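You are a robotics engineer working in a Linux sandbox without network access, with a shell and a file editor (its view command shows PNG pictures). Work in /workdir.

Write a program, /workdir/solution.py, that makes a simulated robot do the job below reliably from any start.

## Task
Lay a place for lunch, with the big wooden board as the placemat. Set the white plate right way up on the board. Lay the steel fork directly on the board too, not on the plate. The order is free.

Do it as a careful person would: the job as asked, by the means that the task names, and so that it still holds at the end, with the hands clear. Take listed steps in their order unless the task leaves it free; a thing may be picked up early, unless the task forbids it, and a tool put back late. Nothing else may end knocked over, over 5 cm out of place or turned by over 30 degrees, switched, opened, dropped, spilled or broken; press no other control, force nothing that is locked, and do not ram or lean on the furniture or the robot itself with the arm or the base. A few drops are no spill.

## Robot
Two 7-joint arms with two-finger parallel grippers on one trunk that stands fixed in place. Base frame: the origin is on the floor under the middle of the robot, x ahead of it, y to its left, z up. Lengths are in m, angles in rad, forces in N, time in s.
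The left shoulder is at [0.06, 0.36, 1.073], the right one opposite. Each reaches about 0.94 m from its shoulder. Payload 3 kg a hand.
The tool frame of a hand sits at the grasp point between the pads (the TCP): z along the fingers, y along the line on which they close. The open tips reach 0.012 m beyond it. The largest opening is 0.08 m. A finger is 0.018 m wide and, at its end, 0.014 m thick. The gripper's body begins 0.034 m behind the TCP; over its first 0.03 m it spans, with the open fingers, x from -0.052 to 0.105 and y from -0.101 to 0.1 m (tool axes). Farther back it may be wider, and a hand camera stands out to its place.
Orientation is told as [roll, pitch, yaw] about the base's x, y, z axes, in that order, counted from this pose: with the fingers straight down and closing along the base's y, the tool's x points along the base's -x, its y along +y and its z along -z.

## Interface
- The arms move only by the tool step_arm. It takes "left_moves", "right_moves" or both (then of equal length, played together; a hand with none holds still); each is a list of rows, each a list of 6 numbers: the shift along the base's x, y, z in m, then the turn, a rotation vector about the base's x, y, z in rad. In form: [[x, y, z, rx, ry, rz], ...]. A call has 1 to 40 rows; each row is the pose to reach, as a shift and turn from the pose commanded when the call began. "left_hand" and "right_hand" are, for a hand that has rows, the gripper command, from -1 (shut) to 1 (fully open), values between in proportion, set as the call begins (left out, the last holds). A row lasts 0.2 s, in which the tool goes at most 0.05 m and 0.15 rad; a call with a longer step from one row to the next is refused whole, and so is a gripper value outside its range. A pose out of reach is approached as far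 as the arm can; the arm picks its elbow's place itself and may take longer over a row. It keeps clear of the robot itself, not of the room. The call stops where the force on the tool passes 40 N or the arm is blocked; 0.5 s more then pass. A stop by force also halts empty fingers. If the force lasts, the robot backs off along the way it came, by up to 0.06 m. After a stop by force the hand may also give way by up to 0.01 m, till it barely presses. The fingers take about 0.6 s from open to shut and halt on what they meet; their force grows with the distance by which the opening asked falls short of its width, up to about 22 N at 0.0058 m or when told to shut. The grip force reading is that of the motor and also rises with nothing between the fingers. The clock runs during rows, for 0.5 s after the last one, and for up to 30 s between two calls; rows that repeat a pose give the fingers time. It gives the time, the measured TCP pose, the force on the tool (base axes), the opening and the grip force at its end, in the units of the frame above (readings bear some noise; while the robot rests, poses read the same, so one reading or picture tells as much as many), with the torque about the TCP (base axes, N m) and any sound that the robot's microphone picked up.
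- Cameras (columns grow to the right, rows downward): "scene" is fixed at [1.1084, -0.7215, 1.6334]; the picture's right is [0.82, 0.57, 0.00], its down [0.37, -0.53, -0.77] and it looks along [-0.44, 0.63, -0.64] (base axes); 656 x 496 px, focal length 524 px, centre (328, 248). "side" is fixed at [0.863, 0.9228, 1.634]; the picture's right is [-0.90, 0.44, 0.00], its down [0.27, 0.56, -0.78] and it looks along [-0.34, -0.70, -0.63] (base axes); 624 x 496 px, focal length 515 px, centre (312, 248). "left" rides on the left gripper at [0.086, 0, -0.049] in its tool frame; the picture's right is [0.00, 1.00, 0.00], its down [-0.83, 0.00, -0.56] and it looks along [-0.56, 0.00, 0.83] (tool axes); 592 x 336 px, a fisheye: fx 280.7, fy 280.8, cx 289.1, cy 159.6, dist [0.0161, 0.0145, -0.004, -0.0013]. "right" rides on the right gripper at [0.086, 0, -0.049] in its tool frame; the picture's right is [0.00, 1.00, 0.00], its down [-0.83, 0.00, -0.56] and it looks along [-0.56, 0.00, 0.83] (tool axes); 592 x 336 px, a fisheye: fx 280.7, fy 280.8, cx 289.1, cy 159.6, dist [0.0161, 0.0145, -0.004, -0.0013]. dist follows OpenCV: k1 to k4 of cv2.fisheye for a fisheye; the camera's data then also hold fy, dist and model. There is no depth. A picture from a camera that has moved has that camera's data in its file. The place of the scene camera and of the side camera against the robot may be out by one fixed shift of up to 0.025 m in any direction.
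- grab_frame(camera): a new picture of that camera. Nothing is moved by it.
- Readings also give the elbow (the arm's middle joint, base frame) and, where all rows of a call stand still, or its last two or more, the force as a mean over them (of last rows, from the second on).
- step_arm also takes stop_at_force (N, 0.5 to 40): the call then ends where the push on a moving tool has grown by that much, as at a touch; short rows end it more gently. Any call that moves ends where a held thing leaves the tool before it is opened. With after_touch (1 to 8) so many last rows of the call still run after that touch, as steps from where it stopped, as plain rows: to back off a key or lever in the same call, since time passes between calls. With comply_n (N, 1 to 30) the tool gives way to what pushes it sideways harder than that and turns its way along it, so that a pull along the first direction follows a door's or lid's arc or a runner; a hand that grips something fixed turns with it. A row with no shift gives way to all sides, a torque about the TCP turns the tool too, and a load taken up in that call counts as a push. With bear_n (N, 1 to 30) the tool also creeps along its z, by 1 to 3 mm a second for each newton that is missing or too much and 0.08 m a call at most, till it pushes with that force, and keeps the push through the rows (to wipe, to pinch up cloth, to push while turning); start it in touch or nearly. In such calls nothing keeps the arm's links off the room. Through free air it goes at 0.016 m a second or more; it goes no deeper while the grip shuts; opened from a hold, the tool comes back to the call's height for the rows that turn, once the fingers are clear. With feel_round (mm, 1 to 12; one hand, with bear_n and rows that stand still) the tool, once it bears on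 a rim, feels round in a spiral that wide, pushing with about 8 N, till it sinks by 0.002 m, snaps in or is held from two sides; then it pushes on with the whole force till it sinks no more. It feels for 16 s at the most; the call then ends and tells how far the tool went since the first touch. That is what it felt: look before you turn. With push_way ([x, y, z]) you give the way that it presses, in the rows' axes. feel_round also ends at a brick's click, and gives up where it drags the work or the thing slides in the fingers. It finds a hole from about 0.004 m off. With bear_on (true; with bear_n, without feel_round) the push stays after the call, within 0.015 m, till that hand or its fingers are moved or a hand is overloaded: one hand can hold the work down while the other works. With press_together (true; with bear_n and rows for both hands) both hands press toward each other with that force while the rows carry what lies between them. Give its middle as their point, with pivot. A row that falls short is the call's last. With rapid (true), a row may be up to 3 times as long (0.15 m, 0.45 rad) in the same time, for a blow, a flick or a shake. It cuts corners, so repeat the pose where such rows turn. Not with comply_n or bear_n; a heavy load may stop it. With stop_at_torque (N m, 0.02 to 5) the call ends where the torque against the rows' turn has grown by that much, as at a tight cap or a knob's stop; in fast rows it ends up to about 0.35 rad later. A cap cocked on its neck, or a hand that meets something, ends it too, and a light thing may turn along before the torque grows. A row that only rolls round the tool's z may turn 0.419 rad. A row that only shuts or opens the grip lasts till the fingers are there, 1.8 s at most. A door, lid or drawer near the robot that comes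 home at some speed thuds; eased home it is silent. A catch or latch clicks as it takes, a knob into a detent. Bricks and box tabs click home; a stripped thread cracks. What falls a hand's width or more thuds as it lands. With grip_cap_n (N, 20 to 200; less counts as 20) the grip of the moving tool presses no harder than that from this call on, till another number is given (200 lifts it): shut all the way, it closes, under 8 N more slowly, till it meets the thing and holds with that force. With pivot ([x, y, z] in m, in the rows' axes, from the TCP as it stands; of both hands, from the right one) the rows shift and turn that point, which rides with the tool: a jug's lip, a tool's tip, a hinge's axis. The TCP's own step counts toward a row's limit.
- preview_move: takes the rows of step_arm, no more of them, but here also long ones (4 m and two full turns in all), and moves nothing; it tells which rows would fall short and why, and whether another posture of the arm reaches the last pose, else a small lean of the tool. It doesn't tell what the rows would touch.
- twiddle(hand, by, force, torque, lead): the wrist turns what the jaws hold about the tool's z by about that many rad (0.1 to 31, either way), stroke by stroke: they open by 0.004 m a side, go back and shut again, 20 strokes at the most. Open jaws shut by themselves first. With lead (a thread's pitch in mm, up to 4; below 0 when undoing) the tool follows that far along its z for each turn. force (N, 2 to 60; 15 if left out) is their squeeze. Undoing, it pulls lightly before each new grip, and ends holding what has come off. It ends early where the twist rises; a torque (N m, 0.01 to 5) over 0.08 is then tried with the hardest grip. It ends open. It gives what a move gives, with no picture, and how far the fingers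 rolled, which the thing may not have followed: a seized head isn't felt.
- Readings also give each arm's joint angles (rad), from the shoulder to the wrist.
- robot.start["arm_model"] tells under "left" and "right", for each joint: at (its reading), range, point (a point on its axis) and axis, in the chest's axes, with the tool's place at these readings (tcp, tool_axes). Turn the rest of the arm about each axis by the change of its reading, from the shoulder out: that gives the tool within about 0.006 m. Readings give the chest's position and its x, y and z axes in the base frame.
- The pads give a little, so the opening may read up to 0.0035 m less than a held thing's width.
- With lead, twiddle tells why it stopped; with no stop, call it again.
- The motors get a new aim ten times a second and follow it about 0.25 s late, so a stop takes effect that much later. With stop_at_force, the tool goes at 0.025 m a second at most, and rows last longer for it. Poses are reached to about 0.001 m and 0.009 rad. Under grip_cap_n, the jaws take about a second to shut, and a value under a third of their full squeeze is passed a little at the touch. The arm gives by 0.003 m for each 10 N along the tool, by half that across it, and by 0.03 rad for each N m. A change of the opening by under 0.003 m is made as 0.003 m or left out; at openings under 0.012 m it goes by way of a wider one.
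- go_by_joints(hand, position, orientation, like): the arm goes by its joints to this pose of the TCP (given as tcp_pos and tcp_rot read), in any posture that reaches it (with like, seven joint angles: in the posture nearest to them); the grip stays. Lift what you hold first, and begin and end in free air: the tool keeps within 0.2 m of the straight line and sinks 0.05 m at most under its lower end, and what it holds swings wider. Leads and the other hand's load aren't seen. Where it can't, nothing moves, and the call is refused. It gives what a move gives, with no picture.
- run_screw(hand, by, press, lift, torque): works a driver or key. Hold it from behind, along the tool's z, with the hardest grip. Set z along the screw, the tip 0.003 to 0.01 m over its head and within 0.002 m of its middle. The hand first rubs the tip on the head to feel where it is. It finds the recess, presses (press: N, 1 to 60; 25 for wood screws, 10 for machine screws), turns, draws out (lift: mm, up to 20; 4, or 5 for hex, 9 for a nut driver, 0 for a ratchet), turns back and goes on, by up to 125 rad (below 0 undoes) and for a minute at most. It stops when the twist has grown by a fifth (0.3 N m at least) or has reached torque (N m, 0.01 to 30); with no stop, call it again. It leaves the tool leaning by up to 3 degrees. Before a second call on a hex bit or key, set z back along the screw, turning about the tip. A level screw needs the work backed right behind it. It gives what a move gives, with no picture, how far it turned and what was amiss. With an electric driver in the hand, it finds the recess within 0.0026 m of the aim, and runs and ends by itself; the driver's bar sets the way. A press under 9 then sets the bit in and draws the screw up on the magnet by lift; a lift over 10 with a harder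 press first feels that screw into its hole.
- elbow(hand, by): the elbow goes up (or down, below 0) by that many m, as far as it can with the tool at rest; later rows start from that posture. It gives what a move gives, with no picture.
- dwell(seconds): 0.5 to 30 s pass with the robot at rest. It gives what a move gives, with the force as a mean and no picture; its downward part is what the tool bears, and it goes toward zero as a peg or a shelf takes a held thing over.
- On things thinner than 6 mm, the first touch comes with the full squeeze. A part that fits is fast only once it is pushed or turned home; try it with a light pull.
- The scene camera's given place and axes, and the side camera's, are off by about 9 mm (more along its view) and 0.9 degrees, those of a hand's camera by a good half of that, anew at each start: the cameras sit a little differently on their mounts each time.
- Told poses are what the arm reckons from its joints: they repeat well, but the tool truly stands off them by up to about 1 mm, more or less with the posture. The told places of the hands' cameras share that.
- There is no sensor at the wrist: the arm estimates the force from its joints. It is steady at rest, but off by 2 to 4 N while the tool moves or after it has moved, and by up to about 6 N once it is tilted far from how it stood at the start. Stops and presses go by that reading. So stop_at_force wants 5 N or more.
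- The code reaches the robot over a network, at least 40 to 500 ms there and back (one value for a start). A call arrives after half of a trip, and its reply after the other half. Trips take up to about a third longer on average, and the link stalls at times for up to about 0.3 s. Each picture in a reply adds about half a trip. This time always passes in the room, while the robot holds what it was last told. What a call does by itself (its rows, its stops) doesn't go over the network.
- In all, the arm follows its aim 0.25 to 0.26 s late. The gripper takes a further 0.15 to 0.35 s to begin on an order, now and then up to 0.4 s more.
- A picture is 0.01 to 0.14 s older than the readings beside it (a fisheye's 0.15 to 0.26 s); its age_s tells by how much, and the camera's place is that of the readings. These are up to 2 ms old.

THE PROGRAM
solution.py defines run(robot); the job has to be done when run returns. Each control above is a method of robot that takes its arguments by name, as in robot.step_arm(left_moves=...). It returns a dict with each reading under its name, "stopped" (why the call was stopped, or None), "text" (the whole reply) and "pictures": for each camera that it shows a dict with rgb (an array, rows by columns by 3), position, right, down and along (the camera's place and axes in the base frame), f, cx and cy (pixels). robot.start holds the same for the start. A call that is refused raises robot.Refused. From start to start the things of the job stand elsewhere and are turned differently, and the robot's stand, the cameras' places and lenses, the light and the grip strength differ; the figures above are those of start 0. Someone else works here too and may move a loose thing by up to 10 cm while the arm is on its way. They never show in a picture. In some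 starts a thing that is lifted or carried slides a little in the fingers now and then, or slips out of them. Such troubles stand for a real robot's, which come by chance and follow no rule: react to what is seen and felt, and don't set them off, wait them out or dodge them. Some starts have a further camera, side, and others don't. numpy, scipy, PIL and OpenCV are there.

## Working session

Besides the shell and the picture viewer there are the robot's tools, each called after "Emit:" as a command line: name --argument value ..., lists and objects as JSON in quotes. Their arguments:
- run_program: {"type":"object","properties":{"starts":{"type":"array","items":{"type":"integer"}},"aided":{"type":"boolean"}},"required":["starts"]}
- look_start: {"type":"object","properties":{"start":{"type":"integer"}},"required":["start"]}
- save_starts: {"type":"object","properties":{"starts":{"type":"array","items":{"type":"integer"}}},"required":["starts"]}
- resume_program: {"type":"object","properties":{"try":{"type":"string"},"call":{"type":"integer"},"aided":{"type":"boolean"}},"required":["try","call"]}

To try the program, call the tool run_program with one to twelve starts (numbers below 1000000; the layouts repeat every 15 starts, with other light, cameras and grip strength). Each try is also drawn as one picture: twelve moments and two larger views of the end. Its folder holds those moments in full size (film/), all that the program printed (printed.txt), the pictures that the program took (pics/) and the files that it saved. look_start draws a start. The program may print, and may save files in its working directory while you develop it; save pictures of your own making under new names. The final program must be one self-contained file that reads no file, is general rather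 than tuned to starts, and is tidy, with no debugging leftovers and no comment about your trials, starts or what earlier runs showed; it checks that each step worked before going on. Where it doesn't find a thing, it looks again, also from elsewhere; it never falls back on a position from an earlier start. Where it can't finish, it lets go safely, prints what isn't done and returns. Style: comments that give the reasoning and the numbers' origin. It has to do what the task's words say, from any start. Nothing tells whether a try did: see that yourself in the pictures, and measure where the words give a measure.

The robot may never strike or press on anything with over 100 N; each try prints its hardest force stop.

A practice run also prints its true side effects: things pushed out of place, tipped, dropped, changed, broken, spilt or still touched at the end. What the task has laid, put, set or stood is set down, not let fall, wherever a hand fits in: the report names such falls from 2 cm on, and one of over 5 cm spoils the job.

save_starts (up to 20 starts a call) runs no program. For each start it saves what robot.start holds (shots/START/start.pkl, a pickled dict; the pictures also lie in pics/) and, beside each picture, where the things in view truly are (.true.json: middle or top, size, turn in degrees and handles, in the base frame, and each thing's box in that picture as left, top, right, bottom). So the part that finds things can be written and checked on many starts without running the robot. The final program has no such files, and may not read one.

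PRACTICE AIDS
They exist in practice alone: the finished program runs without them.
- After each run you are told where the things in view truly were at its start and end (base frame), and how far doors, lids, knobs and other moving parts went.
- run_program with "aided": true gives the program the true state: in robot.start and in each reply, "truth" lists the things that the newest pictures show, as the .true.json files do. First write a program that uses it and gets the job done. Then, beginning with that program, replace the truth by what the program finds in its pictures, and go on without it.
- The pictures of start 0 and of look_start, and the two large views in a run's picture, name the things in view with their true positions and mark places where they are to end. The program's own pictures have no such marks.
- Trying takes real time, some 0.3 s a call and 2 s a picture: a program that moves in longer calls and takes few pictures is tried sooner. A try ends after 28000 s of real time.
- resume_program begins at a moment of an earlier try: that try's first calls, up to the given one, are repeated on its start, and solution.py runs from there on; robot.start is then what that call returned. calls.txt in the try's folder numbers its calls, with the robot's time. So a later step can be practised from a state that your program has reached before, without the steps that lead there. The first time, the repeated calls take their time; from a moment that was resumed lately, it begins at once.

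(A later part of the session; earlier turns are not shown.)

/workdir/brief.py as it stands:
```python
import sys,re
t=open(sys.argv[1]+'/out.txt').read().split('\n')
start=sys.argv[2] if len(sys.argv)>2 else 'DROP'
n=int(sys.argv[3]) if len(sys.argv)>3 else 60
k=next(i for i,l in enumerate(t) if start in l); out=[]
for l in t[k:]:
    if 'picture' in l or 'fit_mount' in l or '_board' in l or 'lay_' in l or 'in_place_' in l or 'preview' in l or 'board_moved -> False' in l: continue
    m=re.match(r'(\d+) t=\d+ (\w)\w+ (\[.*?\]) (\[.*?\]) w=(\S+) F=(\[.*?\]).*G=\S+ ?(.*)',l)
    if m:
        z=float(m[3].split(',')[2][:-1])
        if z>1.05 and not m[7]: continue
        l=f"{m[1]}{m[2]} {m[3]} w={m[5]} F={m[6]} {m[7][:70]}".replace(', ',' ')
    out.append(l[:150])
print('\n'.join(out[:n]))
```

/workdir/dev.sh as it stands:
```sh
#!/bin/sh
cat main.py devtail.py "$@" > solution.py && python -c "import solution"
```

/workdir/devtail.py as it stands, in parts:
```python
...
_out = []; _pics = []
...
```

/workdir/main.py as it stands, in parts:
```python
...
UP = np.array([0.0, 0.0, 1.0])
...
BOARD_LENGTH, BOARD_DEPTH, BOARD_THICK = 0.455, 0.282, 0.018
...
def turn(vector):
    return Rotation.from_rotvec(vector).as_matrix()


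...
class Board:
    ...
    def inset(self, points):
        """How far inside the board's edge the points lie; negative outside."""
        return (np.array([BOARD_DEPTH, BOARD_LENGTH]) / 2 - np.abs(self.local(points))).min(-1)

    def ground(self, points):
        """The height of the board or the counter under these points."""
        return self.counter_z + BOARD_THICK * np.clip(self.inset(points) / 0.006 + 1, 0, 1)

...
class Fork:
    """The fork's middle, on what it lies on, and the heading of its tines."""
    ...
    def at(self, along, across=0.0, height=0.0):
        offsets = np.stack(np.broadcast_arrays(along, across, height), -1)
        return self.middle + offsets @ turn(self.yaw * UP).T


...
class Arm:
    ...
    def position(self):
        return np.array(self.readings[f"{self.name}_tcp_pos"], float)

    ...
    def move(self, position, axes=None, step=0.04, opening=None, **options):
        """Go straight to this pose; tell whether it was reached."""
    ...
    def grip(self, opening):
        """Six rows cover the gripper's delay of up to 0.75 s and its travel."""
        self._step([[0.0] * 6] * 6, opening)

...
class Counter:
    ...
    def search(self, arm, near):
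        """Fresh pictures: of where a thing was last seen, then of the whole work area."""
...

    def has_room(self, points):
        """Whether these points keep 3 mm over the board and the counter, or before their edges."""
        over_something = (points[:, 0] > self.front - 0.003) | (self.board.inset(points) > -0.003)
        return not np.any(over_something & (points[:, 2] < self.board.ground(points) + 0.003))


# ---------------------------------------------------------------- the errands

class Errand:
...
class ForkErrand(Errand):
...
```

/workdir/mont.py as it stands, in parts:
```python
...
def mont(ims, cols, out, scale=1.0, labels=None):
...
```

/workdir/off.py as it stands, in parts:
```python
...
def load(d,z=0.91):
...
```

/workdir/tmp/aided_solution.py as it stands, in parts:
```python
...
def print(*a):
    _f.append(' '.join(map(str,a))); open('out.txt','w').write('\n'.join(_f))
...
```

```bash
cd /workdir && python - <<'E'
s=open('main.py').read()
old=s[s.index('    def has_room(self, points):'):s.index('# ---------------------------------------------------------------- the errands')]
new='''    def has_room(self, points):
        """Whether these points lie 3 mm before the board and the counter, or over them. Heights get
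        the benefit of 3 mm of doubt, since a hand that comes down near its limit feels its way."""
        over_something = (points[:, 0] > self.front - 0.003) | (self.board.inset(points) > -0.003)
        return not np.any(over_something & (points[:, 2] < self.board.ground(points) - 0.003))


'''
open('main.py','w').write(s.replace(old,new))
E
python brief.py runs/014_start238 DROP 110 | cut -c1-120
```

```text
  DROP
  spot_plate -> Plate([0.6963 0.2408 0.9251] [0. 0.] s=0.35) 
  measure_plate -> Plate([0.6877 0.2449 0.9456] [ 0.207 -0.112] s=0.58) 
  spot_plate -> Plate([0.7153 0.2498 0.9331] [0. 0.] s=0.61) 
  spot_plate -> Plate([0.6944 0.2424 0.9251] [0. 0.] s=0.34) 
  measure_plate -> Plate([0.6883 0.2432 0.9454] [ 0.229 -0.097] s=0.66) 
  spot_plate -> Plate([0.7097 0.2597 0.9411] [0. 0.] s=0.40) 
  spot_plate -> Plate([0.6966 0.2382 0.9251] [0. 0.] s=0.32) 
  measure_plate -> Plate([0.6882 0.2535 0.9522] [ 0.185 -0.132] s=0.72) 
  spot_plate -> Plate([0.7118 0.2505 0.9251] [0. 0.] s=0.62) 
  spot_plate -> Plate([0.6966 0.2391 0.9251] [0. 0.] s=0.33) 
  measure_plate -> Plate([0.6922 0.2414 0.9468] [ 0.171 -0.002] s=0.59) 
  spot_plate -> Plate([0.6933 0.2334 0.9411] [0. 0.] s=0.28) 
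  spot_plate -> Plate([0.6963 0.2433 0.9251] [0. 0.] s=0.35) 
  measure_plate -> Plate([0.6912 0.2413 0.9436] [ 0.202 -0.154] s=0.67) 
  spot_plate -> Plate([0.7069 0.2476 0.9291] [0. 0.] s=0.13) 
  spot_plate -> Plate([0.7008 0.2352 0.9251] [0. 0.] s=0.33) 
  spot_plate -> Plate([0.6994 0.249  0.9331] [0. 0.] s=0.34) 
  measure_plate -> Plate([0.7062 0.2546 0.9557] [ 0.187 -0.026] s=0.73) 
  spot_plate -> Plate([0.6775 0.7159 0.9531] [0. 0.] s=0.22) 
  spot_plate -> Plate([0.7174 0.2547 0.9251] [0. 0.] s=0.21) 
  spot_plate -> Plate([0.7165 0.2366 0.9291] [0. 0.] s=0.43) 
  spot_plate -> Plate([0.6938 0.2539 0.9331] [0. 0.] s=0.37) 
  measure_plate -> Plate([0.6908 0.2512 0.9581] [ 0.247 -0.13 ] s=0.71) 
  spot_plate -> Plate([0.6948 0.2466 0.9571] [0. 0.] s=0.36) 
  spot_plate -> Plate([0.7017 0.2409 0.9251] [0. 0.] s=0.36) 
  measure_plate -> Plate([0.6865 0.2465 0.955 ] [ 0.267 -0.146] s=0.75) 
132l [0.6686 0.2513 1.0304] w=0.0 F=[0.3 -0.5 0.7] 
133l [0.669 0.2501 0.9756] w=0.0 F=[0.4 -2.5 0.1] 
134l [0.669 0.2501 0.9553] w=0.0 F=[0.6 -0.8 -0.8] stopped in row 8 (left hand): the force on the tool changed 
  touch_down -> True due 0.9507 at 0.9553
135l [0.6336 0.2497 0.9449] w=0.0 F=[-0.1 0.6 3.1] 
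  draw_it -> None 
  pick_plate -> False 
  spot_plate -> Plate([0.7074 0.2439 0.9251] [0. 0.] s=0.42) 
  measure_plate -> Plate([0.6831 0.252  0.954 ] [ 0.209 -0.093] s=0.82) 
143l [0.6642 0.2549 1.0306] w=0.0 F=[-0.4 -0.1 -0.2] 
144l [0.6642 0.2546 0.9754] w=0.0 F=[1.1 -0.8 -0.2] 
145l [0.6642 0.2546 0.9516] w=0.0 F=[0.9 -1.5 0.2] stopped in row 10 (left hand): the force on the tool changed
  touch_down -> True due 0.9505 at 0.9516
146l [0.6349 0.2546 0.9439] w=0.0 F=[0.7 0.6 2.1] 
  draw_it -> None 
  pick_plate -> False 
  spot_plate -> Plate([0.6904 0.2555 0.9411] [0. 0.] s=0.43) 
  measure_plate -> Plate([0.6778 0.2564 0.9496] [ 0.108 -0.136] s=0.80) 
154l [0.6606 0.2584 1.0248] w=0.0 F=[0.6 -0.8 0.9] 
155l [0.6597 0.258 0.9709] w=0.0 F=[1.4 -1.9 1.2] 
156l [0.6596 0.2581 0.9497] w=0.0 F=[0.4 -2.0 1.1] stopped in row 8 (left hand): the force on the tool changed 
  touch_down -> True due 0.9451 at 0.9497
157l [0.6336 0.2579 0.9439] w=0.0 F=[1.0 -1.5 5.2] 
  draw_it -> None 
  pick_plate -> False 
  spot_plate -> Plate([0.7021 0.2435 0.9251] [0. 0.] s=0.40) 
  measure_plate -> Plate([0.6826 0.2465 0.9492] [ 0.22  -0.018] s=0.76) 
165l [0.663 0.2502 1.0268] w=0.0 F=[-0.2 0.1 0.5] 
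166l [0.6629 0.2491 0.972] w=0.0 F=[-0.4 -0.8 -0.1] 
167l [0.6629 0.2493 0.9478] w=0.0 F=[0.5 -1.5 1.2] stopped in row 10 (left hand): the force on the tool changed
  touch_down -> True due 0.9472 at 0.9478
168l [0.6398 0.2489 0.9423] w=0.0 F=[0.8 -1.2 1.9] 
  draw_it -> None 
  pick_plate -> False 
  spot_plate -> Plate([0.6887 0.2422 0.9291] [0. 0.] s=0.49) 
  measure_plate -> Plate([0.6796 0.2371 0.9435] [ 0.24  -0.047] s=1.00) 
176l [0.6603 0.2411 1.0203] w=0.0 F=[0.1 0.7 1.1] 
177l [0.6601 0.2399 0.9659] w=0.0 F=[0.5 -2.3 0.2] 
178l [0.6608 0.2397 0.9425] w=0.0 F=[1.8 -0.9 -1.3] stopped in row 9 (left hand): the force on the tool changed 
  touch_down -> True due 0.9409 at 0.9425
179l [0.6378 0.2403 0.9362] w=0.0 F=[3.3 0.9 2.9] 
  draw_it -> None 
  pick_plate -> False 
  spot_plate -> Plate([0.68   0.2403 0.9331] [0. 0.] s=0.63) 
  measure_plate -> Plate([0.6677 0.2393 0.9405] [ 0.121 -0.15 ] s=1.00) 
187l [0.6504 0.2409 1.0157] w=0.0 F=[0.2 -0.3 -0.3] 
188l [0.6499 0.2414 0.9612] w=0.0 F=[0.4 -0.6 -0.1] 
189l [0.6498 0.2416 0.9383] w=0.0 F=[1.3 0.0 1.2] stopped in row 9 (left hand): the force on the tool changed 
  touch_down -> True due 0.9358 at 0.9383
190l [0.6368 0.2406 0.9365] w=0.0 F=[3.4 -0.8 4.0] 
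  draw_it -> None 
  pick_plate -> False 
  spot_plate -> Plate([0.6685 0.2348 0.9251] [0. 0.] s=0.67) 
  measure_plate -> Plate([0.6586 0.2399 0.9394] [ 0.121 -0.111] s=1.00) 
198l [0.5289 0.2265 1.048] w=0.04 F=[-0.5 -1.5 -1.2] 
  fit_plate -> Plate([0.6587 0.2402 0.9403] [ 0.127 -0.105] s=1.00) 
  fit_plate -> Plate([0.6592 0.2402 0.9401] [ 0.126 -0.109] s=1.00) 
201l [0.5286 0.2259 0.9934] w=0.04 F=[-2.0 -0.9 -0.8] 
  fit_plate -> Plate([0.6588 0.2401 0.94  ] [ 0.127 -0.108] s=1.00) 
  fit_plate -> Plate([0.6586 0.2399 0.9399] [ 0.129 -0.109] s=1.00) 
204l [0.5294 0.2254 0.9396] w=0.04 F=[-1.6 -0.9 -1.1] 
205l [0.5708 0.2328 0.9228] w=0.04 F=[-1.7 -0.8 -2.8] 
206l [0.5708 0.2326 0.9233] w=0.0048 F=[-1.2 -1.3 -0.6] 
  pick_plate -> True 
207l [0.5705 0.2328 1.0014] w=0.0046 F=[-0.7 -0.6 -6.0] 
208l [0.5582 0.0427 1.0012] w=0.0046 F=[-0.1 0.5 -4.8] 
209l [0.5508 -0.054 1.0024] w=0.0046 F=[-1.2 -1.1 -5.4] 
210l [0.5526 -0.0538 0.9744] w=0.0046 F=[-1.1 -2.1 -5.0] 
211l [0.5523 -0.0544 0.9505] w=0.0045 F=[0.5 -0.7 -4.5] stopped in row 9 (left hand): the force on the tool changed 
  touch_down -> True due 0.9529 at 0.9505
212l [0.5542 -0.0543 0.9556] w=0.0157 F=[-1.9 -0.7 -4.5] 
213l [0.5543 -0.0543 0.9556] w=0.0157 F=[-1.6 -0.8 -4.5] 
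214l [0.4949 -0.0547 0.9557] w=0.0155 F=[0.1 -0.6 -0.5] 
  place_plate -> True 
  spot_plate -> Plate([ 0.6455 -0.0623  0.9371] [0. 0.] s=0.87) 
  measure_plate -> Plate([ 0.6426 -0.0538  0.9491] [-0.012 -0.004] s=1.00) 
  spot_plate -> Plate([ 0.6453 -0.0616  0.9371] [0. 0.] s=0.87) 
  measure_plate -> Plate([ 0.6426 -0.0539  0.9492] [-0.012 -0.003] s=1.00) 
```

View /workdir/runs/014_start238/film.png

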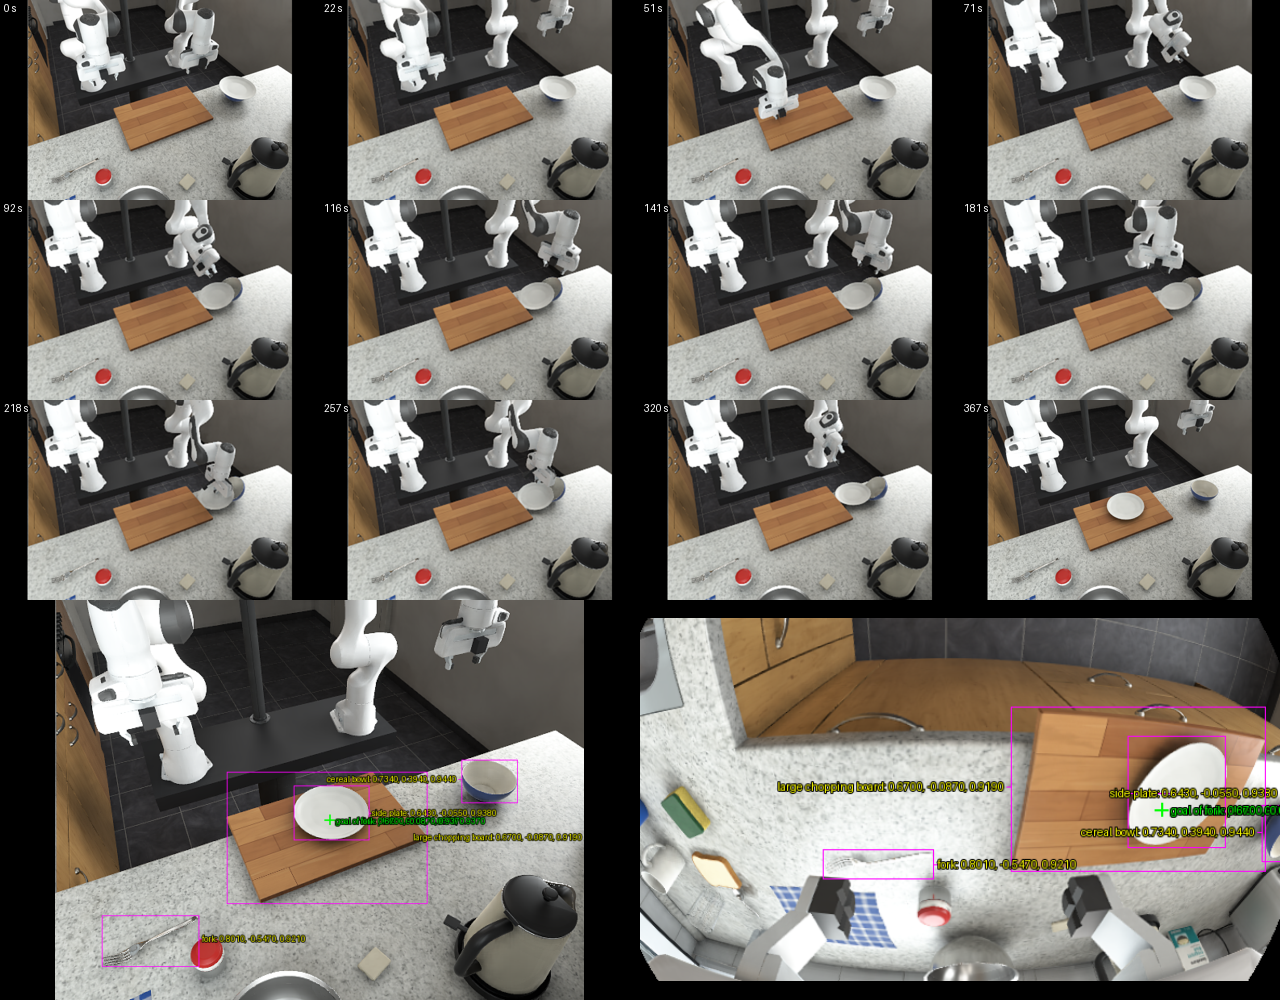

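```bash
cd /workdir && cat > x_dropfork.py <<'E'

# ---- test: drop the fork once on its way
_place=ForkErrand.place; _first=[True]
def _dropping(self):
    if not _first: return _place(self)
    _first.pop(); arm=self.arm; board=self.counter.board
    rng=np.random.default_rng(int(abs(arm.position[0]*1e4+arm.position[1]*1e5))%10000)
    # where its middle is let go, relative to the board's right edge
    over=rng.uniform(*OVER); back=rng.uniform(*BACK); yaw=rng.uniform(*YAW)*rng.choice([-1,1]); h=rng.uniform(*HIGH)
    goal=Fork(board.middle+(over-BOARD_LENGTH/2)*board.left+back*board.back, board.yaw+yaw)
    turned=turn((goal.yaw-self.seen.yaw)*UP); axes=turned@arm.axes
    tcp=goal.at(self.held_at,0,h+0.012)
    lifted=arm.position+0.065*UP
    for p,a,s in ((lifted,arm.axes,0.013),(np.r_[tcp[:2],lifted[2]],axes,0.03),(tcp,axes,0.02)):
        if not(arm.move(p,a,s) and arm.holds): break
    arm.grip(0.03)
    print('dropped at',np.round([over,back,yaw,h],3)); _out.append('  DROP')
    self.seen = Fork([*arm.position[:2], board.ground(arm.position)], 0.0)
    return False
ForkErrand.place=_dropping
OVER=(-0.035,0.03); BACK=(-0.02,0.05); YAW=(0,0.6); HIGH=(0.03,0.047)
E
./dev.sh x_dropfork.py
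```

```text
(no output)
```

Emit:
run_program --starts '[249,250,251,252,253,254,255,256]'

```text
start 249: the program ran to its end; ended at 257 s after 157 calls; force stops 0; side effects: none; picture: runs/016_start249/film.png
truly, at the start (base frame, m): side plate middle [0.82, 0.35, 0.982], turned 180.0 degrees; large chopping board middle [0.77, -0.085, 0.919], turned -90.0 degrees; fork middle [0.781, -0.505, 0.921], turned 143.0 degrees; cereal bowl middle [0.82, 0.35, 0.944], turned 180.0 degrees
truly, at the end (base frame, m): side plate middle [0.739, -0.055, 0.938], turned 164.0 degrees; large chopping board middle [0.77, -0.085, 0.919], turned -90.0 degrees; fork middle [0.773, -0.234, 0.939], turned -1.0 degrees; cereal bowl middle [0.82, 0.35, 0.944], turned -180.0 degrees
truly, parts that move: toaster browning dial turns from 0 (shut) to 250 (open) degrees: 100 at the start, 100 to 100 on the way, 100 at the end; toaster cancel button slides from 0 (shut) to 2 (open) mm: -0 at the start, -0 to -0 on the way, -0 at the end; toaster lever slides from 0 (shut) to 76 (open) mm: -0 at the start, -0 to -0 on the way, -0 at the end; dial turns from 0 (shut) to 355 (open) degrees: 0 at the start, 0 to 0 on the way, 0 at the end; shallow drawer slides from 0 (shut) to 370 (open) mm: 0 at the start, 0 to 0 on the way, 0 at the end; food cupboard door turns from 0 (shut) to 98 (open) degrees: 0 at the start, 0 to 0 on the way, 0 at the end
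dropped at [-0.009 -0.012  0.316  0.046]
The plate lies on the board.
The fork lies on the board.

start 250: the program ran to its end; ended at 337 s after 215 calls; force stops 0; side effects: none; picture: runs/016_start250/film.png
truly, at the start (base frame, m): side plate middle [0.77, 0.4, 0.982], turned 180.0 degrees; large chopping board middle [0.72, -0.035, 0.919], turned -90.0 degrees; fork middle [0.776, -0.392, 0.921], turned -1.0 degrees
truly, at the end (base frame, m): side plate middle [0.69, -0.005, 0.938], turned 160.0 degrees; large chopping board middle [0.72, -0.035, 0.919], turned -90.0 degrees; fork middle [0.702, -0.3, 0.924], turned 22.0 degrees; cereal bowl middle [0.77, 0.4, 0.944], turned 180.0 degrees
truly, parts that move: toaster browning dial turns from 0 (shut) to 250 (open) degrees: 100 at the start, 100 to 100 on the way, 100 at the end; toaster cancel button slides from 0 (shut) to 2 (open) mm: -0 at the start, -0 to -0 on the way, -0 at the end; toaster lever slides from 0 (shut) to 76 (open) mm: -0 at the start, -0 to -0 on the way, -0 at the end; dial turns from 0 (shut) to 355 (open) degrees: 0 at the start, 0 to 0 on the way, 0 at the end; shallow drawer slides from 0 (shut) to 370 (open) mm: 0 at the start, 0 to 0 on the way, 0 at the end
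dropped at [-0.026 -0.016  0.153  0.04 ]
Trouble: the fork was not found
The plate lies on the board.
Not done: the fork is not laid on the board.

start 251: the program ran to its end; ended at 219 s after 127 calls; force stops 0; side effects: none; picture: runs/016_start251/film.png
truly, at the start (base frame, m): side plate middle [0.77, 0.4, 0.982], turned 180.0 degrees; large chopping board middle [0.72, -0.035, 0.919], turned -90.0 degrees; fork middle [0.763, -0.508, 0.921], turned -46.0 degrees; cereal bowl middle [0.77, 0.4, 0.944], turned 180.0 degrees; dial middle [0.95, -0.4, 0.958], turned to 0.0 degrees (shut 0.0, open 355.0); kitchen timer middle [0.95, -0.4, 0.927], turned -90.0 degrees
truly, at the end (base frame, m): side plate middle [0.691, -0.004, 0.938], turned 160.0 degrees; large chopping board middle [0.72, -0.035, 0.919], turned -90.0 degrees; fork middle [0.716, -0.184, 0.939], turned 0.0 degrees; cereal bowl middle [0.77, 0.4, 0.944], turned 180.0 degrees
truly, parts that move: dial turns from 0 (shut) to 355 (open) degrees: 0 at the start, 0 to 0 on the way, 0 at the end; toaster browning dial turns from 0 (shut) to 250 (open) degrees: 100 at the start, 100 to 100 on the way, 100 at the end; toaster lever slides from 0 (shut) to 76 (open) mm: -0 at the start, -0 to -0 on the way, -0 at the end; toaster cancel button slides from 0 (shut) to 2 (open) mm: -0 at the start, -0 to -0 on the way, -0 at the end; shallow drawer slides from 0 (shut) to 370 (open) mm: 0 at the start, 0 to 0 on the way, 0 at the end
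dropped at [ 0.027  0.038 -0.365  0.037]
The plate lies on the board.
The fork lies on the board.

start 252: the program ran to its end; ended at 252 s after 147 calls; force stops 0; side effects: none; picture: runs/016_start252/film.png
truly, at the start (base frame, m): side plate middle [0.77, 0.35, 0.982], turned -180.0 degrees; large chopping board middle [0.72, -0.085, 0.919], turned -90.0 degrees; fork middle [0.779, -0.52, 0.921], turned -114.0 degrees; cereal bowl middle [0.77, 0.35, 0.944], turned -180.0 degrees; dial middle [0.95, -0.45, 0.958], turned to 0.0 degrees (shut 0.0, open 355.0); kitchen timer middle [0.95, -0.45, 0.927], turned -90.0 degrees
truly, at the end (base frame, m): side plate middle [0.691, -0.052, 0.938], turned 164.0 degrees; large chopping board middle [0.72, -0.085, 0.919], turned -90.0 degrees; fork middle [0.724, -0.23, 0.939], turned -1.0 degrees; cereal bowl middle [0.77, 0.35, 0.944], turned -180.0 degrees
truly, parts that move: dial turns from 0 (shut) to 355 (open) degrees: 0 at the start, 0 to 0 on the way, 0 at the end; toaster browning dial turns from 0 (shut) to 250 (open) degrees: 100 at the start, 100 to 100 on the way, 100 at the end; toaster cancel button slides from 0 (shut) to 2 (open) mm: -0 at the start, -0 to -0 on the way, -0 at the end; toaster lever slides from 0 (shut) to 76 (open) mm: -0 at the start, -0 to -0 on the way, -0 at the end; shallow drawer slides from 0 (shut) to 370 (open) mm: 0 at the start, 0 to 0 on the way, 0 at the end
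dropped at [0.01  0.042 0.458 0.044]
The plate lies on the board.
The fork lies on the board.

start 253: the program ran to its end; ended at 288 s after 186 calls; force stops 0; side effects: none; picture: runs/016_start253/film.png
truly, at the start (base frame, m): side plate middle [0.72, 0.35, 0.982], turned 180.0 degrees; large chopping board middle [0.67, -0.085, 0.919], turned -90.0 degrees; fork middle [0.801, -0.547, 0.921], turned -80.0 degrees; cereal bowl middle [0.72, 0.35, 0.944], turned 180.0 degrees; dial middle [0.9, -0.45, 0.958], turned to 0.0 degrees (shut 0.0, open 355.0); kitchen timer middle [0.9, -0.45, 0.927], turned -90.0 degrees; shallow drawer middle [0.791, 0.085, 0.775], slid to 0.0 (shut 0.0, open 0.37)
truly, at the end (base frame, m): side plate middle [0.639, -0.055, 0.938], turned 165.0 degrees; large chopping board middle [0.67, -0.085, 0.919], turned -90.0 degrees; fork middle [0.709, -0.418, 0.919], turned 0.0 degrees; cereal bowl middle [0.72, 0.35, 0.944], turned 180.0 degrees
truly, parts that move: dial turns from 0 (shut) to 355 (open) degrees: 0 at the start, 0 to 0 on the way, 0 at the end; shallow drawer slides from 0 (shut) to 370 (open) mm: 0 at the start, 0 to 0 on the way, 0 at the end; toaster browning dial turns from 0 (shut) to 250 (open) degrees: 100 at the start, 100 to 100 on the way, 100 at the end; toaster cancel button slides from 0 (shut) to 2 (open) mm: -0 at the start, -0 to -0 on the way, -0 at the end; toaster lever slides from 0 (shut) to 76 (open) mm: -0 at the start, -0 to -0 on the way, -0 at the end; kettle lid turns from 0 (shut) to 82 (open) degrees: -0 at the start, -0 to -0 on the way, -0 at the end; kettle switch turns from 0 (shut) to 14 (open) degrees: 0 at the start, 0 to 0 on the way, 0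 at the end
dropped at [-0.013  0.017  0.417  0.042]
Trouble: the fork was not found
The plate lies on the board.
Not done: the fork is not laid on the board.

start 254: the program ran to its end; ended at 422 s after 265 calls; force stops 0; side effects: none; picture: runs/016_start254/film.png
truly, at the start (base frame, m): side plate middle [0.82, 0.35, 0.982], turned -180.0 degrees; large chopping board middle [0.77, -0.085, 0.919], turned -90.0 degrees; fork middle [0.706, -0.427, 0.921], turned 85.0 degrees; cereal bowl middle [0.82, 0.35, 0.944], turned -180.0 degrees
truly, at the end (base frame, m): side plate middle [0.738, -0.053, 0.938], turned 164.0 degrees; large chopping board middle [0.77, -0.085, 0.919], turned -90.0 degrees; fork middle [0.772, -0.313, 0.932], turned 34.0 degrees; cereal bowl middle [0.82, 0.35, 0.944], turned 180.0 degrees
truly, parts that move: toaster browning dial turns from 0 (shut) to 250 (open) degrees: 100 at the start, 100 to 100 on the way, 100 at the end; toaster cancel button slides from 0 (shut) to 2 (open) mm: -0 at the start, -0 to -0 on the way, -0 at the end; toaster lever slides from 0 (shut) to 76 (open) mm: -0 at the start, -0 to -0 on the way, -0 at the end; dial turns from 0 (shut) to 355 (open) degrees: 0 at the start, 0 to 0 on the way, 0 at the end; shallow drawer slides from 0 (shut) to 370 (open) mm: 0 at the start, 0 to 0 on the way, 0 at the end; food cupboard door turns from 0 (shut) to 98 (open) degrees: 0 at the start, 0 to 0 on the way, 0 at the end
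dropped at [-0.001  0.008  0.401  0.035]
The plate lies on the board.
Not done: the fork is not laid on the board.

start 255: the program ran to its end; ended at 315 s after 210 calls; force stops 0; side effects: none; picture: runs/016_start255/film.png
truly, at the start (base frame, m): side plate middle [0.82, 0.4, 0.982], turned 180.0 degrees; large chopping board middle [0.77, -0.035, 0.919], turned -90.0 degrees; fork middle [0.782, -0.449, 0.921], turned -51.0 degrees; dial middle [1.0, -0.4, 0.958], turned to 0.0 degrees (shut 0.0, open 355.0)
truly, at the end (base frame, m): side plate middle [0.744, -0.005, 0.938], turned 160.0 degrees; large chopping board middle [0.77, -0.035, 0.919], turned -90.0 degrees; fork middle [0.791, -0.259, 0.939], turned 4.0 degrees; cereal bowl middle [0.82, 0.4, 0.944], turned -180.0 degrees
truly, parts that move: dial turns from 0 (shut) to 355 (open) degrees: 0 at the start, 0 to 0 on the way, 0 at the end; toaster browning dial turns from 0 (shut) to 250 (open) degrees: 100 at the start, 100 to 100 on the way, 100 at the end; toaster cancel button slides from 0 (shut) to 2 (open) mm: -0 at the start, -0 to -0 on the way, -0 at the end; shallow drawer slides from 0 (shut) to 370 (open) mm: 0 at the start, 0 to 0 on the way, 0 at the end
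dropped at [0.003 0.018 0.013 0.035]
Trouble: the fork was not found
The plate lies on the board.
Not done: the fork is not laid on the board.

start 256: the program ran to its end; ended at 345 s after 170 calls; force stops 0; side effects: none; picture: runs/016_start256/film.png
truly, at the start (base frame, m): side plate middle [0.72, 0.3, 0.982], turned -180.0 degrees; large chopping board middle [0.67, -0.135, 0.919], turned -90.0 degrees; fork middle [0.774, -0.525, 0.921], turned -64.0 degrees; cereal bowl middle [0.72, 0.3, 0.944], turned -180.0 degrees
truly, at the end (base frame, m): side plate middle [0.641, -0.105, 0.938], turned 169.0 degrees; large chopping board middle [0.67, -0.135, 0.919], turned -90.0 degrees; fork middle [0.655, -0.38, 0.929], turned -8.0 degrees; cereal bowl middle [0.72, 0.3, 0.944], turned -180.0 degrees
truly, parts that move: toaster browning dial turns from 0 (shut) to 250 (open) degrees: 100 at the start, 100 to 100 on the way, 100 at the end; toaster cancel button slides from 0 (shut) to 2 (open) mm: -0 at the start, -0 to -0 on the way, -0 at the end; toaster lever slides from 0 (shut) to 76 (open) mm: -0 at the start, -0 to -0 on the way, -0 at the end; dial turns from 0 (shut) to 355 (open) degrees: 0 at the start, 0 to 0 on the way, 0 at the end; shallow drawer slides from 0 (shut) to 370 (open) mm: 0 at the start, 0 to 0 on the way, 0 at the end; kettle switch turns from 0 (shut) to 14 (open) degrees: 0 at the start, 0 to 0 on the way, 0 at the end
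dropped at [ 0.001 -0.014 -0.124  0.035]
Trouble: the fork was not found
The plate lies on the board.
Not done: the fork is not laid on the board.
```

```bash
cd /workdir && for s in 250 253 255 256; do echo == $s; sed -n '/DROP/,$p' runs/016_start$s/out.txt | grep -E "spot_fork|picture|pick_|place_|draw" | head -24 | sed 's/ *$//' | paste -sd' ' | sed 's/  spot_fork -> Fork//g; s/[0-9]* picture/\n/g' ; done; echo; cat off.py mont.py t14.py
```

```text
== 250

 16 right ([ 0.7037 -0.297   0.9101] 0.277 s=0.17) 
 17 right ([ 0.6987 -0.2948  0.9101] 0.329 s=0.26) 
 18 right ([ 0.7052 -0.2958  0.9101] 0.314 s=0.26) 
 19 right ([ 0.7072 -0.2945  0.9101] 0.314 s=0.26) 
 20 right ([ 0.8621 -0.0416  0.9153] 1.503 s=0.01) 
 21 right ([ 0.7056 -0.2906  0.9101] 0.329 s=0.19) 
 22 right ([ 0.6991 -0.2941  0.9101] 0.329 s=0.25) 
 23 right ([ 0.6974 -0.2962  0.9101] 0.329 s=0.29) 
 24 right ([ 0.7008 -0.2976  0.9101] 0.277 s=0.26) 
 25 right ([ 0.7057 -0.2952  0.9101] 0.277 s=0.27) 
 26 right ([ 0.6979 -0.2947  0.9101] 0.329 s=0.28) 
 27 right ([ 0.7211 -0.2858  0.9101] 0.314 s=0.26)
== 253

 13 right ([ 0.6815 -0.3265  0.9103] 0.434 s=0.54) 
 14 right ([ 0.6856 -0.3224  0.9103] 0.508 s=0.50)   in_place_fork -> False 
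 15 right   pick_fork -> False 
 16 right ([ 0.6796 -0.4172  0.9103] -0.195 s=0.19) 
 17 right ([ 0.8135 -0.1193  0.9103] 1.691 s=0.08) 
 18 right ([ 0.7141 -0.415   0.9103] -0.045 s=0.23) 
 19 right ([ 0.6898 -0.4119  0.9103] 0.015 s=0.23) 
 20 right ([ 0.6969 -0.3113  0.9103] -0.015 s=0.23) 
 21 right ([ 0.7043 -0.4176  0.9103] -3.119 s=0.16) 
 22 right ([ 0.6955 -0.4153  0.9103] -3.044 s=0.18) 
 23 right ([ 1.0885 -0.4332  0.9103] -0.434 s=0.11) 
 24 right
== 255

 13 right ([ 0.7989 -0.2576  0.9174] 0.015 s=0.45) 
 14 right ([ 1.0051 -0.3681  0.9109] -0.225 s=0.11) 
 15 right ([ 0.7841 -0.2586  0.9289] 0.075 s=0.44) 
 16 right ([ 0.9728 -0.3565  0.9109] 0.015 s=0.07) 
 17 right ([ 0.793  -0.2585  0.9251] 0.015 s=0.36) 
 18 right ([ 0.9933 -0.3688  0.9109] -0.187 s=0.12) 
 19 right ([ 0.6061 -0.5233  0.9109] -2.865 s=0.14) 
 20 right ([ 0.7859 -0.26    0.9289] 0.105 s=0.43) 
 21 right ([ 0.7979 -0.2575  0.9132] 0.015 s=0.38) 
 22 right ([ 1.0077 -0.3689  0.9109] -0.225 s=0.14) 
 23 right ([ 0.711  -0.2666  0.9289] 0.015 s=0.36) 
 24 right ([ 0.9432 -0.2563  0.9109] 3.097 s=0.29)
== 256

 13 right ([ 0.7299 -0.3693  0.9216] -3.082 s=0.22) 
 14 right ([ 0.6501 -0.5049  0.9105] 0.875 s=0.06) 
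 15 right ([ 0.6671 -0.386   0.9105] -0.164 s=0.23) 
 16 right ([ 0.8975 -0.5609  0.9105] 1.683 s=0.12) 
 17 right ([ 0.874  -0.2523  0.9105] -2.842 s=0.05) 
 18 right ([ 0.8083 -0.2135  0.9136] -1.601 s=0.06) 
 19 right ([ 0.8975 -0.6968  0.9105] -1.481 s=0.18) 
 20 right ([ 1.0893 -0.2204  0.9105] -2.707 s=0.10) 
 21 right ([ 0.8144 -0.2575  0.9149] -1.661 s=0.04) 
 22 right ([ 0.8195 -0.0242  0.9112] 1.481 s=0.09) 
 23 left ([0.714  0.0927 0.9105] 3.067 s=0.20) 
 24 left ([0.5388 0.369  0.9105] -1.451 s=0.18)

import pickle,glob,itertools,numpy as np,importlib
import main as M
np.set_printoptions(precision=4, suppress=True, linewidth=170)
def load(d,z=0.91):
    L=pickle.load(open(d+'/log.pkl','rb'))
    mounts={'left':np.zeros(6),'right':np.zeros(6)}
    V=[M.View(e['pic'],mounts[e['cam']],e['opening'] if e['opening'] is not None else 0.08) if e['cam'] in mounts else None for e in L]
    matches={}
    for h in mounts:
        vs=[v for v,e in zip(V,L) if e['cam']==h][:3]
        if len(vs)<3: continue
        for reach in (0.025,0.006):
            matches[h]=[m for a,b in itertools.combinations(vs,2) for m in M.match_speckles(a,b,z,reach)]
            M.fit_mount(matches[h],mounts[h],z,1e-5)
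    return L,V,mounts,matches
BX={}
def truth(d):
    import re
    s=int(d.split('start')[1])%15
    return s
import cv2, numpy as np, sys
def mont(ims, cols, out, scale=1.0, labels=None):
    ims=[cv2.imread(i) if isinstance(i,str) else i for i in ims]
    if scale!=1: ims=[cv2.resize(i,None,fx=scale,fy=scale,interpolation=cv2.INTER_AREA if scale<1 else cv2.INTER_CUBIC) for i in ims]
    h=max(i.shape[0] for i in ims); w=max(i.shape[1] for i in ims)
    rows=(len(ims)+cols-1)//cols
    M=np.zeros((rows*h,cols*w,3),np.uint8)
    for k,i in enumerate(ims):
        if i.ndim==2: i=cv2.cvtColor(i,cv2.COLOR_GRAY2BGR)
        r,c=divmod(k,cols); M[r*h:r*h+i.shape[0],c*w:c*w+i.shape[1]]=i
        if labels: cv2.putText(M,str(labels[k]),(c*w+4,r*h+16),0,0.55,(0,255,255),2)
    cv2.imwrite(out,M)
if __name__=='__main__':
    mont(sys.argv[4:],int(sys.argv[2]),sys.argv[1],float(sys.argv[3]),labels=[a.split('/')[-1][:14] if 'shots' not in a else a.split('/')[1] for a in sys.argv[4:]])
from off import *
import cv2,re
from mont import mont
def pics_before(d,key):
    out=[];last=None
    for l in open(d+'/out.txt'):
        m=re.match(r'\d+ picture (\d+)',l)
        if m: last=int(m[1])
        if l.startswith('  '+key): out.append(last)
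    return out
if __name__=='__main__':
    ims=[]
    d='runs/013_start228'; L=pickle.load(open(d+'/log.pkl','rb')); k=pics_before(d,'spot_board')
    ims+=[np.uint8(L[i]['pic']['rgb'])[...,::-1] for i in (k[2],k[3],k[4])]
    d='runs/013_start230'; L=pickle.load(open(d+'/log.pkl','rb')); k=pics_before(d,'spot_plate')
    ims+=[np.uint8(L[i]['pic']['rgb'])[...,::-1] for i in (k[3],k[4],k[4]-1)]
    mont(ims,3,'tmp/m.png',0.9)
```

```bash
cd /workdir && python brief.py runs/016_start254 DROP 75 | cut -c1-110
```

```text
  DROP
103r [0.7513 -0.3231 1.0402] w=0.0299 F=[0.0 -0.8 -0.3] 
104r [0.7518 -0.323 1.041] w=0.0299 F=[-0.1 -0.6 -0.8] 
  spot_fork -> Fork([ 0.5815 -0.1428  0.9107] 1.676 s=0.11) 
  spot_fork -> Fork([ 0.7642 -0.3198  0.9287] 0.621 s=0.46) 
  spot_fork -> Fork([ 0.7675 -0.316   0.9287] 0.598 s=0.63) 
  spot_timer -> array(164, 3) 
119r [0.7097 -0.3552 1.0384] w=0.0359 F=[0.0 -0.7 -0.5] 
120r [0.7097 -0.3552 0.9798] w=0.0359 F=[-0.8 -1.2 -0.3] 
  fit_fork -> Fork([ 0.7634 -0.3189  0.9287] 0.613 s=0.74) 
123r [0.7056 -0.3592 0.9416] w=0.0359 F=[-1.1 -0.6 1.2] 
124r [0.7059 -0.3594 0.9228] w=0.0359 F=[-3.1 -0.5 1.5] stopped in row 8 (right hand): the force on the tool c
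  touch_down -> True due 0.9227 at 0.9228
125r [0.7059 -0.3596 0.9238] w=0.0359 F=[-1.9 0.8 0.4] 
  fit_fork -> Fork([ 0.762  -0.3338  0.9287] 0.553 s=0.00) 
  pick_fork -> False 
129r [0.7053 -0.359 1.0412] w=0.0359 F=[0.2 -0.5 0.7] 
  spot_fork -> Fork([ 0.5955 -0.1772  0.9107] -1.451 s=0.13) 
  spot_fork -> Fork([ 0.7659 -0.3193  0.9287] 0.636 s=0.49) 
  spot_fork -> Fork([ 0.7668 -0.3166  0.9287] 0.598 s=0.60) 
  spot_timer -> array(167, 3) 
144r [0.7083 -0.3568 1.0381] w=0.0356 F=[-0.4 -0.5 2.3] 
145r [0.7094 -0.3559 0.9785] w=0.0356 F=[-1.3 -0.3 1.0] 
  fit_fork -> Fork([ 0.7643 -0.3183  0.9287] 0.598 s=0.75) 
148r [0.706 -0.358 0.9428] w=0.0356 F=[-0.5 -1.4 0.3] 
149r [0.7068 -0.3582 0.9226] w=0.0356 F=[-1.5 -0.4 2.1] stopped in row 8 (right hand): the force on the tool c
  touch_down -> True due 0.9227 at 0.9226
150r [0.7067 -0.358 0.9238] w=0.0356 F=[-1.6 0.0 0.5] 
  fit_fork -> Fork([ 0.7627 -0.3332  0.9287] 0.538 s=0.00) 
  pick_fork -> False 
154r [0.7063 -0.3579 1.0415] w=0.0356 F=[-0.6 -0.6 -0.3] 
  spot_fork -> Fork([ 0.5915 -0.0755  0.9107] -1.661 s=0.12) 
  spot_fork -> Fork([ 0.7654 -0.3184  0.9287] 0.651 s=0.47) 
  spot_fork -> Fork([ 0.7683 -0.3163  0.9287] 0.598 s=0.58) 
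  spot_timer -> array(166, 3) 
169r [0.7103 -0.3565 1.0389] w=0.0356 F=[-0.5 -0.7 1.5] 
170r [0.7109 -0.3553 0.9786] w=0.0356 F=[-1.7 -0.3 0.2] 
  fit_fork -> Fork([ 0.7618 -0.3209  0.9287] 0.613 s=0.75) 
173r [0.704 -0.3612 0.9427] w=0.0356 F=[0.1 -0.8 -0.2] 
174r [0.7043 -0.361 0.9229] w=0.0356 F=[-1.0 -0.5 1.3] stopped in row 8 (right hand): the force on the tool ch
  touch_down -> True due 0.9227 at 0.9229
175r [0.7044 -0.3613 0.9238] w=0.0356 F=[-0.4 -0.1 0.7] 
  fit_fork -> Fork([ 0.7604 -0.3358  0.9287] 0.553 s=0.00) 
  pick_fork -> False 
179r [0.7041 -0.361 1.0416] w=0.0356 F=[1.3 -1.6 -0.1] 
  spot_fork -> Fork([ 0.7794 -0.3114  0.9107] 0.569 s=0.46) 
  spot_fork -> Fork([ 0.7688 -0.3156  0.9287] 0.583 s=0.60) 
  spot_timer -> array(167, 3) 
190r [0.7101 -0.3537 1.0392] w=0.0359 F=[0.9 0.1 1.8] 
191r [0.7102 -0.3542 0.9782] w=0.0359 F=[-1.4 -0.3 1.1] 
  fit_fork -> Fork([ 0.7663 -0.3172  0.9287] 0.583 s=0.73) 
194r [0.7085 -0.3559 0.9427] w=0.0359 F=[-0.1 0.7 -0.4] 
195r [0.7089 -0.3558 0.9227] w=0.0356 F=[-1.4 -2.0 2.7] stopped in row 8 (right hand): the force on the tool c
  touch_down -> True due 0.9227 at 0.9227
196r [0.7087 -0.3556 0.9237] w=0.0359 F=[-0.6 -1.1 1.6] 
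  fit_fork -> Fork([ 0.7645 -0.3321  0.9287] 0.523 s=0.00) 
  pick_fork -> False 
200r [0.7081 -0.3556 1.0419] w=0.0359 F=[-1.6 0.8 1.9] 
  spot_fork -> Fork([ 0.5932 -0.0757  0.9107] -1.661 s=0.12) 
  spot_fork -> Fork([ 0.7662 -0.3184  0.9287] 0.621 s=0.48) 
  spot_fork -> Fork([ 0.7676 -0.3156  0.9287] 0.606 s=0.63) 
  spot_timer -> array(167, 3) 
215r [0.7108 -0.3554 1.0387] w=0.0356 F=[-1.2 1.0 -0.5] 
216r [0.7096 -0.3562 0.9789] w=0.0356 F=[-2.9 -0.9 0.6] 
  fit_fork -> Fork([ 0.7619 -0.3196  0.9287] 0.606 s=0.72) 
219r [0.7043 -0.3593 0.9429] w=0.0356 F=[-1.9 -0.5 1.0] 
220r [0.7043 -0.3591 0.9226] w=0.0356 F=[-1.6 -0.2 1.7] stopped in row 8 (right hand): the force on the tool c
  touch_down -> True due 0.9227 at 0.9226
221r [0.7042 -0.3591 0.9239] w=0.0356 F=[-0.5 -0.7 0.8] 
  fit_fork -> Fork([ 0.7604 -0.3345  0.9287] 0.546 s=0.00) 
  pick_fork -> False 
225r [0.7043 -0.359 1.0413] w=0.0356 F=[-0.1 -0.6 -0.5] 
  spot_fork -> Fork([ 0.5893 -0.103   0.9107] -1.661 s=0.12) 
  spot_fork -> Fork([ 0.7659 -0.318   0.9287] 0.621 s=0.51) 
  spot_fork -> Fork([ 0.7678 -0.3166  0.9287] 0.591 s=0.64) 
```

```bash
cd /workdir && cat > t20.py <<'E'
from off import *
from mont import mont
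import sys
ims=[];lab=[]
for s,ks in ((250,(16,17)),(253,(14,16)),(253,(17,18)),(255,(13,14)),(256,(13,14)),(254,(15,17))):
    L=pickle.load(open(f'runs/016_start{s}/log.pkl','rb'))
    for k in ks: ims.append(np.ascontiguousarray(np.uint8(L[k]['pic']['rgb'])[...,::-1])); lab.append(f'{s} {k}')
mont(ims,3,'tmp/m.png',0.9,lab)
E
python t20.py
```

```text
(no output)
```

View /workdir/tmp/m.png

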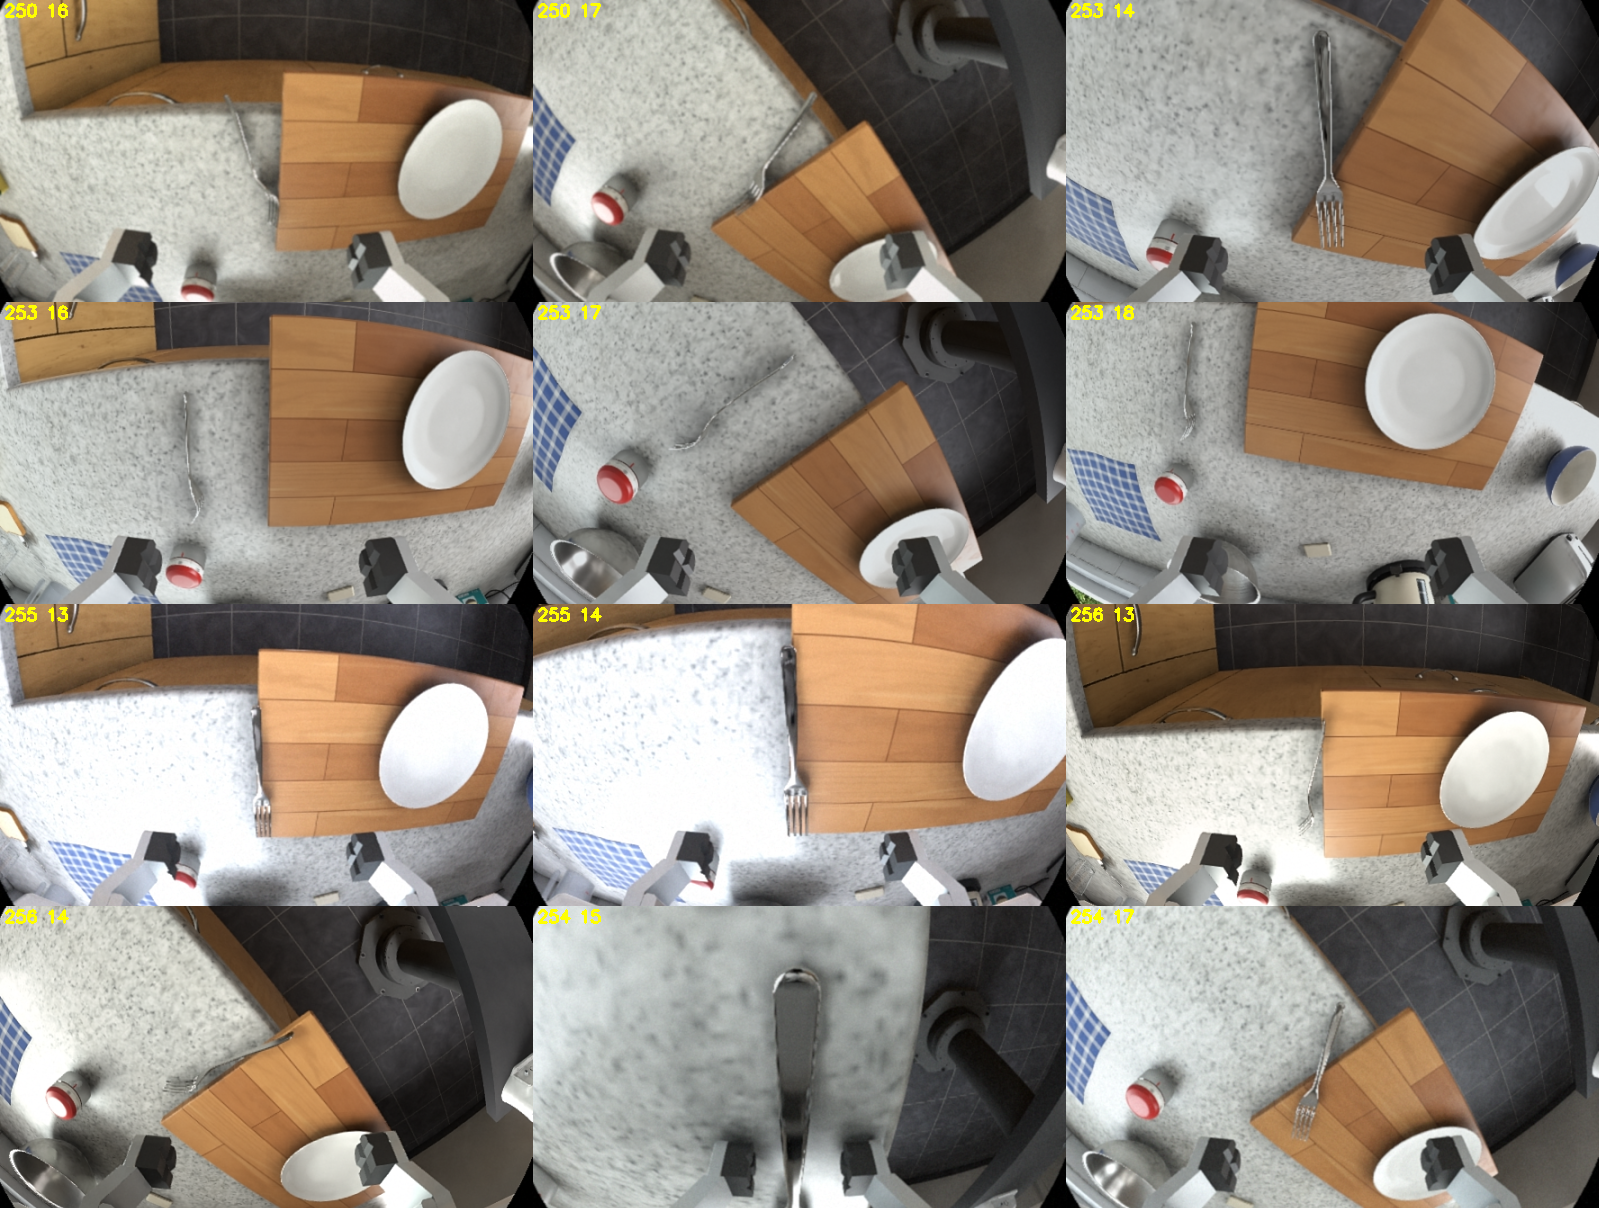

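```bash
cd /workdir && cat > t21.py <<'E'
import glob,re,os
n=0
for d in sorted(glob.glob('runs/*')):
    if not os.path.exists(d+'/out.txt'): continue
    t=open(d+'/out.txt').read().split('\n')
    if any('pick_fork -> True' in l for l in t): n+=1
    for i,l in enumerate(t):
        if l.startswith('STOP') and t[i-1].split()[2]=='right':
            p=re.search(r'right (\[.*?\])',t[i-1])[1]
            k=max([j for j in range(i) if 'pick_fork -> True' in t[j]],default=None)
            if k is None: print(d,'no pick',t[i-1][-150:]); continue
            p0=re.search(r'right (\[.*?\])',t[k-1])
            nxt=[x for x in t[i:] if 'spot_fork' in x][:2]
            print(d[5:],'seg',i-1-k,'from',p0 and p0[1],'at',p,[re.sub(r'.*Fork','',x).strip() for x in nxt][-1:], t[i-1].split('G=')[1][:90] if 'left the' not in t[i-1] else '')
print(n)
E
python t21.py | cut -c1-230
```

```text
runs/012_start220 no pick .005, -0.018] w=0.0 F=[0.6, 0.6, -0.6]  G=28.2 stopped in row 1 (right hand): the held thing left the tool; the commanded pose is now the measured one
runs/012_start222 no pick  0.0, 1.161] w=0.0 F=[-0.9, 0.0, -2.0]  G=22.5 stopped in row 5 (right hand): the held thing left the tool; the commanded pose is now the measured one
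runs/012_start224 no pick .004, 1.464] w=0.0 F=[-0.1, 0.4, -0.9]  G=32.4 stopped in row 5 (right hand): the held thing left the tool; the commanded pose is now the measured one
runs/012_start224 no pick .004, 1.483] w=0.0 F=[-0.4, -0.2, 0.2]  G=30.5 stopped in row 4 (right hand): the held thing left the tool; the commanded pose is now the measured one
runs/012_start225 no pick 0.0, -1.018] w=0.0 F=[1.7, -0.9, -1.3]  G=34.0 stopped in row 5 (right hand): the held thing left the tool; the commanded pose is now the measured one
015_start246 seg 2 from [0.8026, -0.5638, 0.9221] at [0.8022, -0.5636, 0.9864] ['([ 0.8145 -0.5645  0.9091] -0.023 s=0.70)'] 
016_start252 seg 2 from [0.8238, -0.476, 0.925] at [0.8014, -0.4212, 0.9896] ['([ 0.7921 -0.4276  0.9101] -1.249 s=0.80)'] 
16
```

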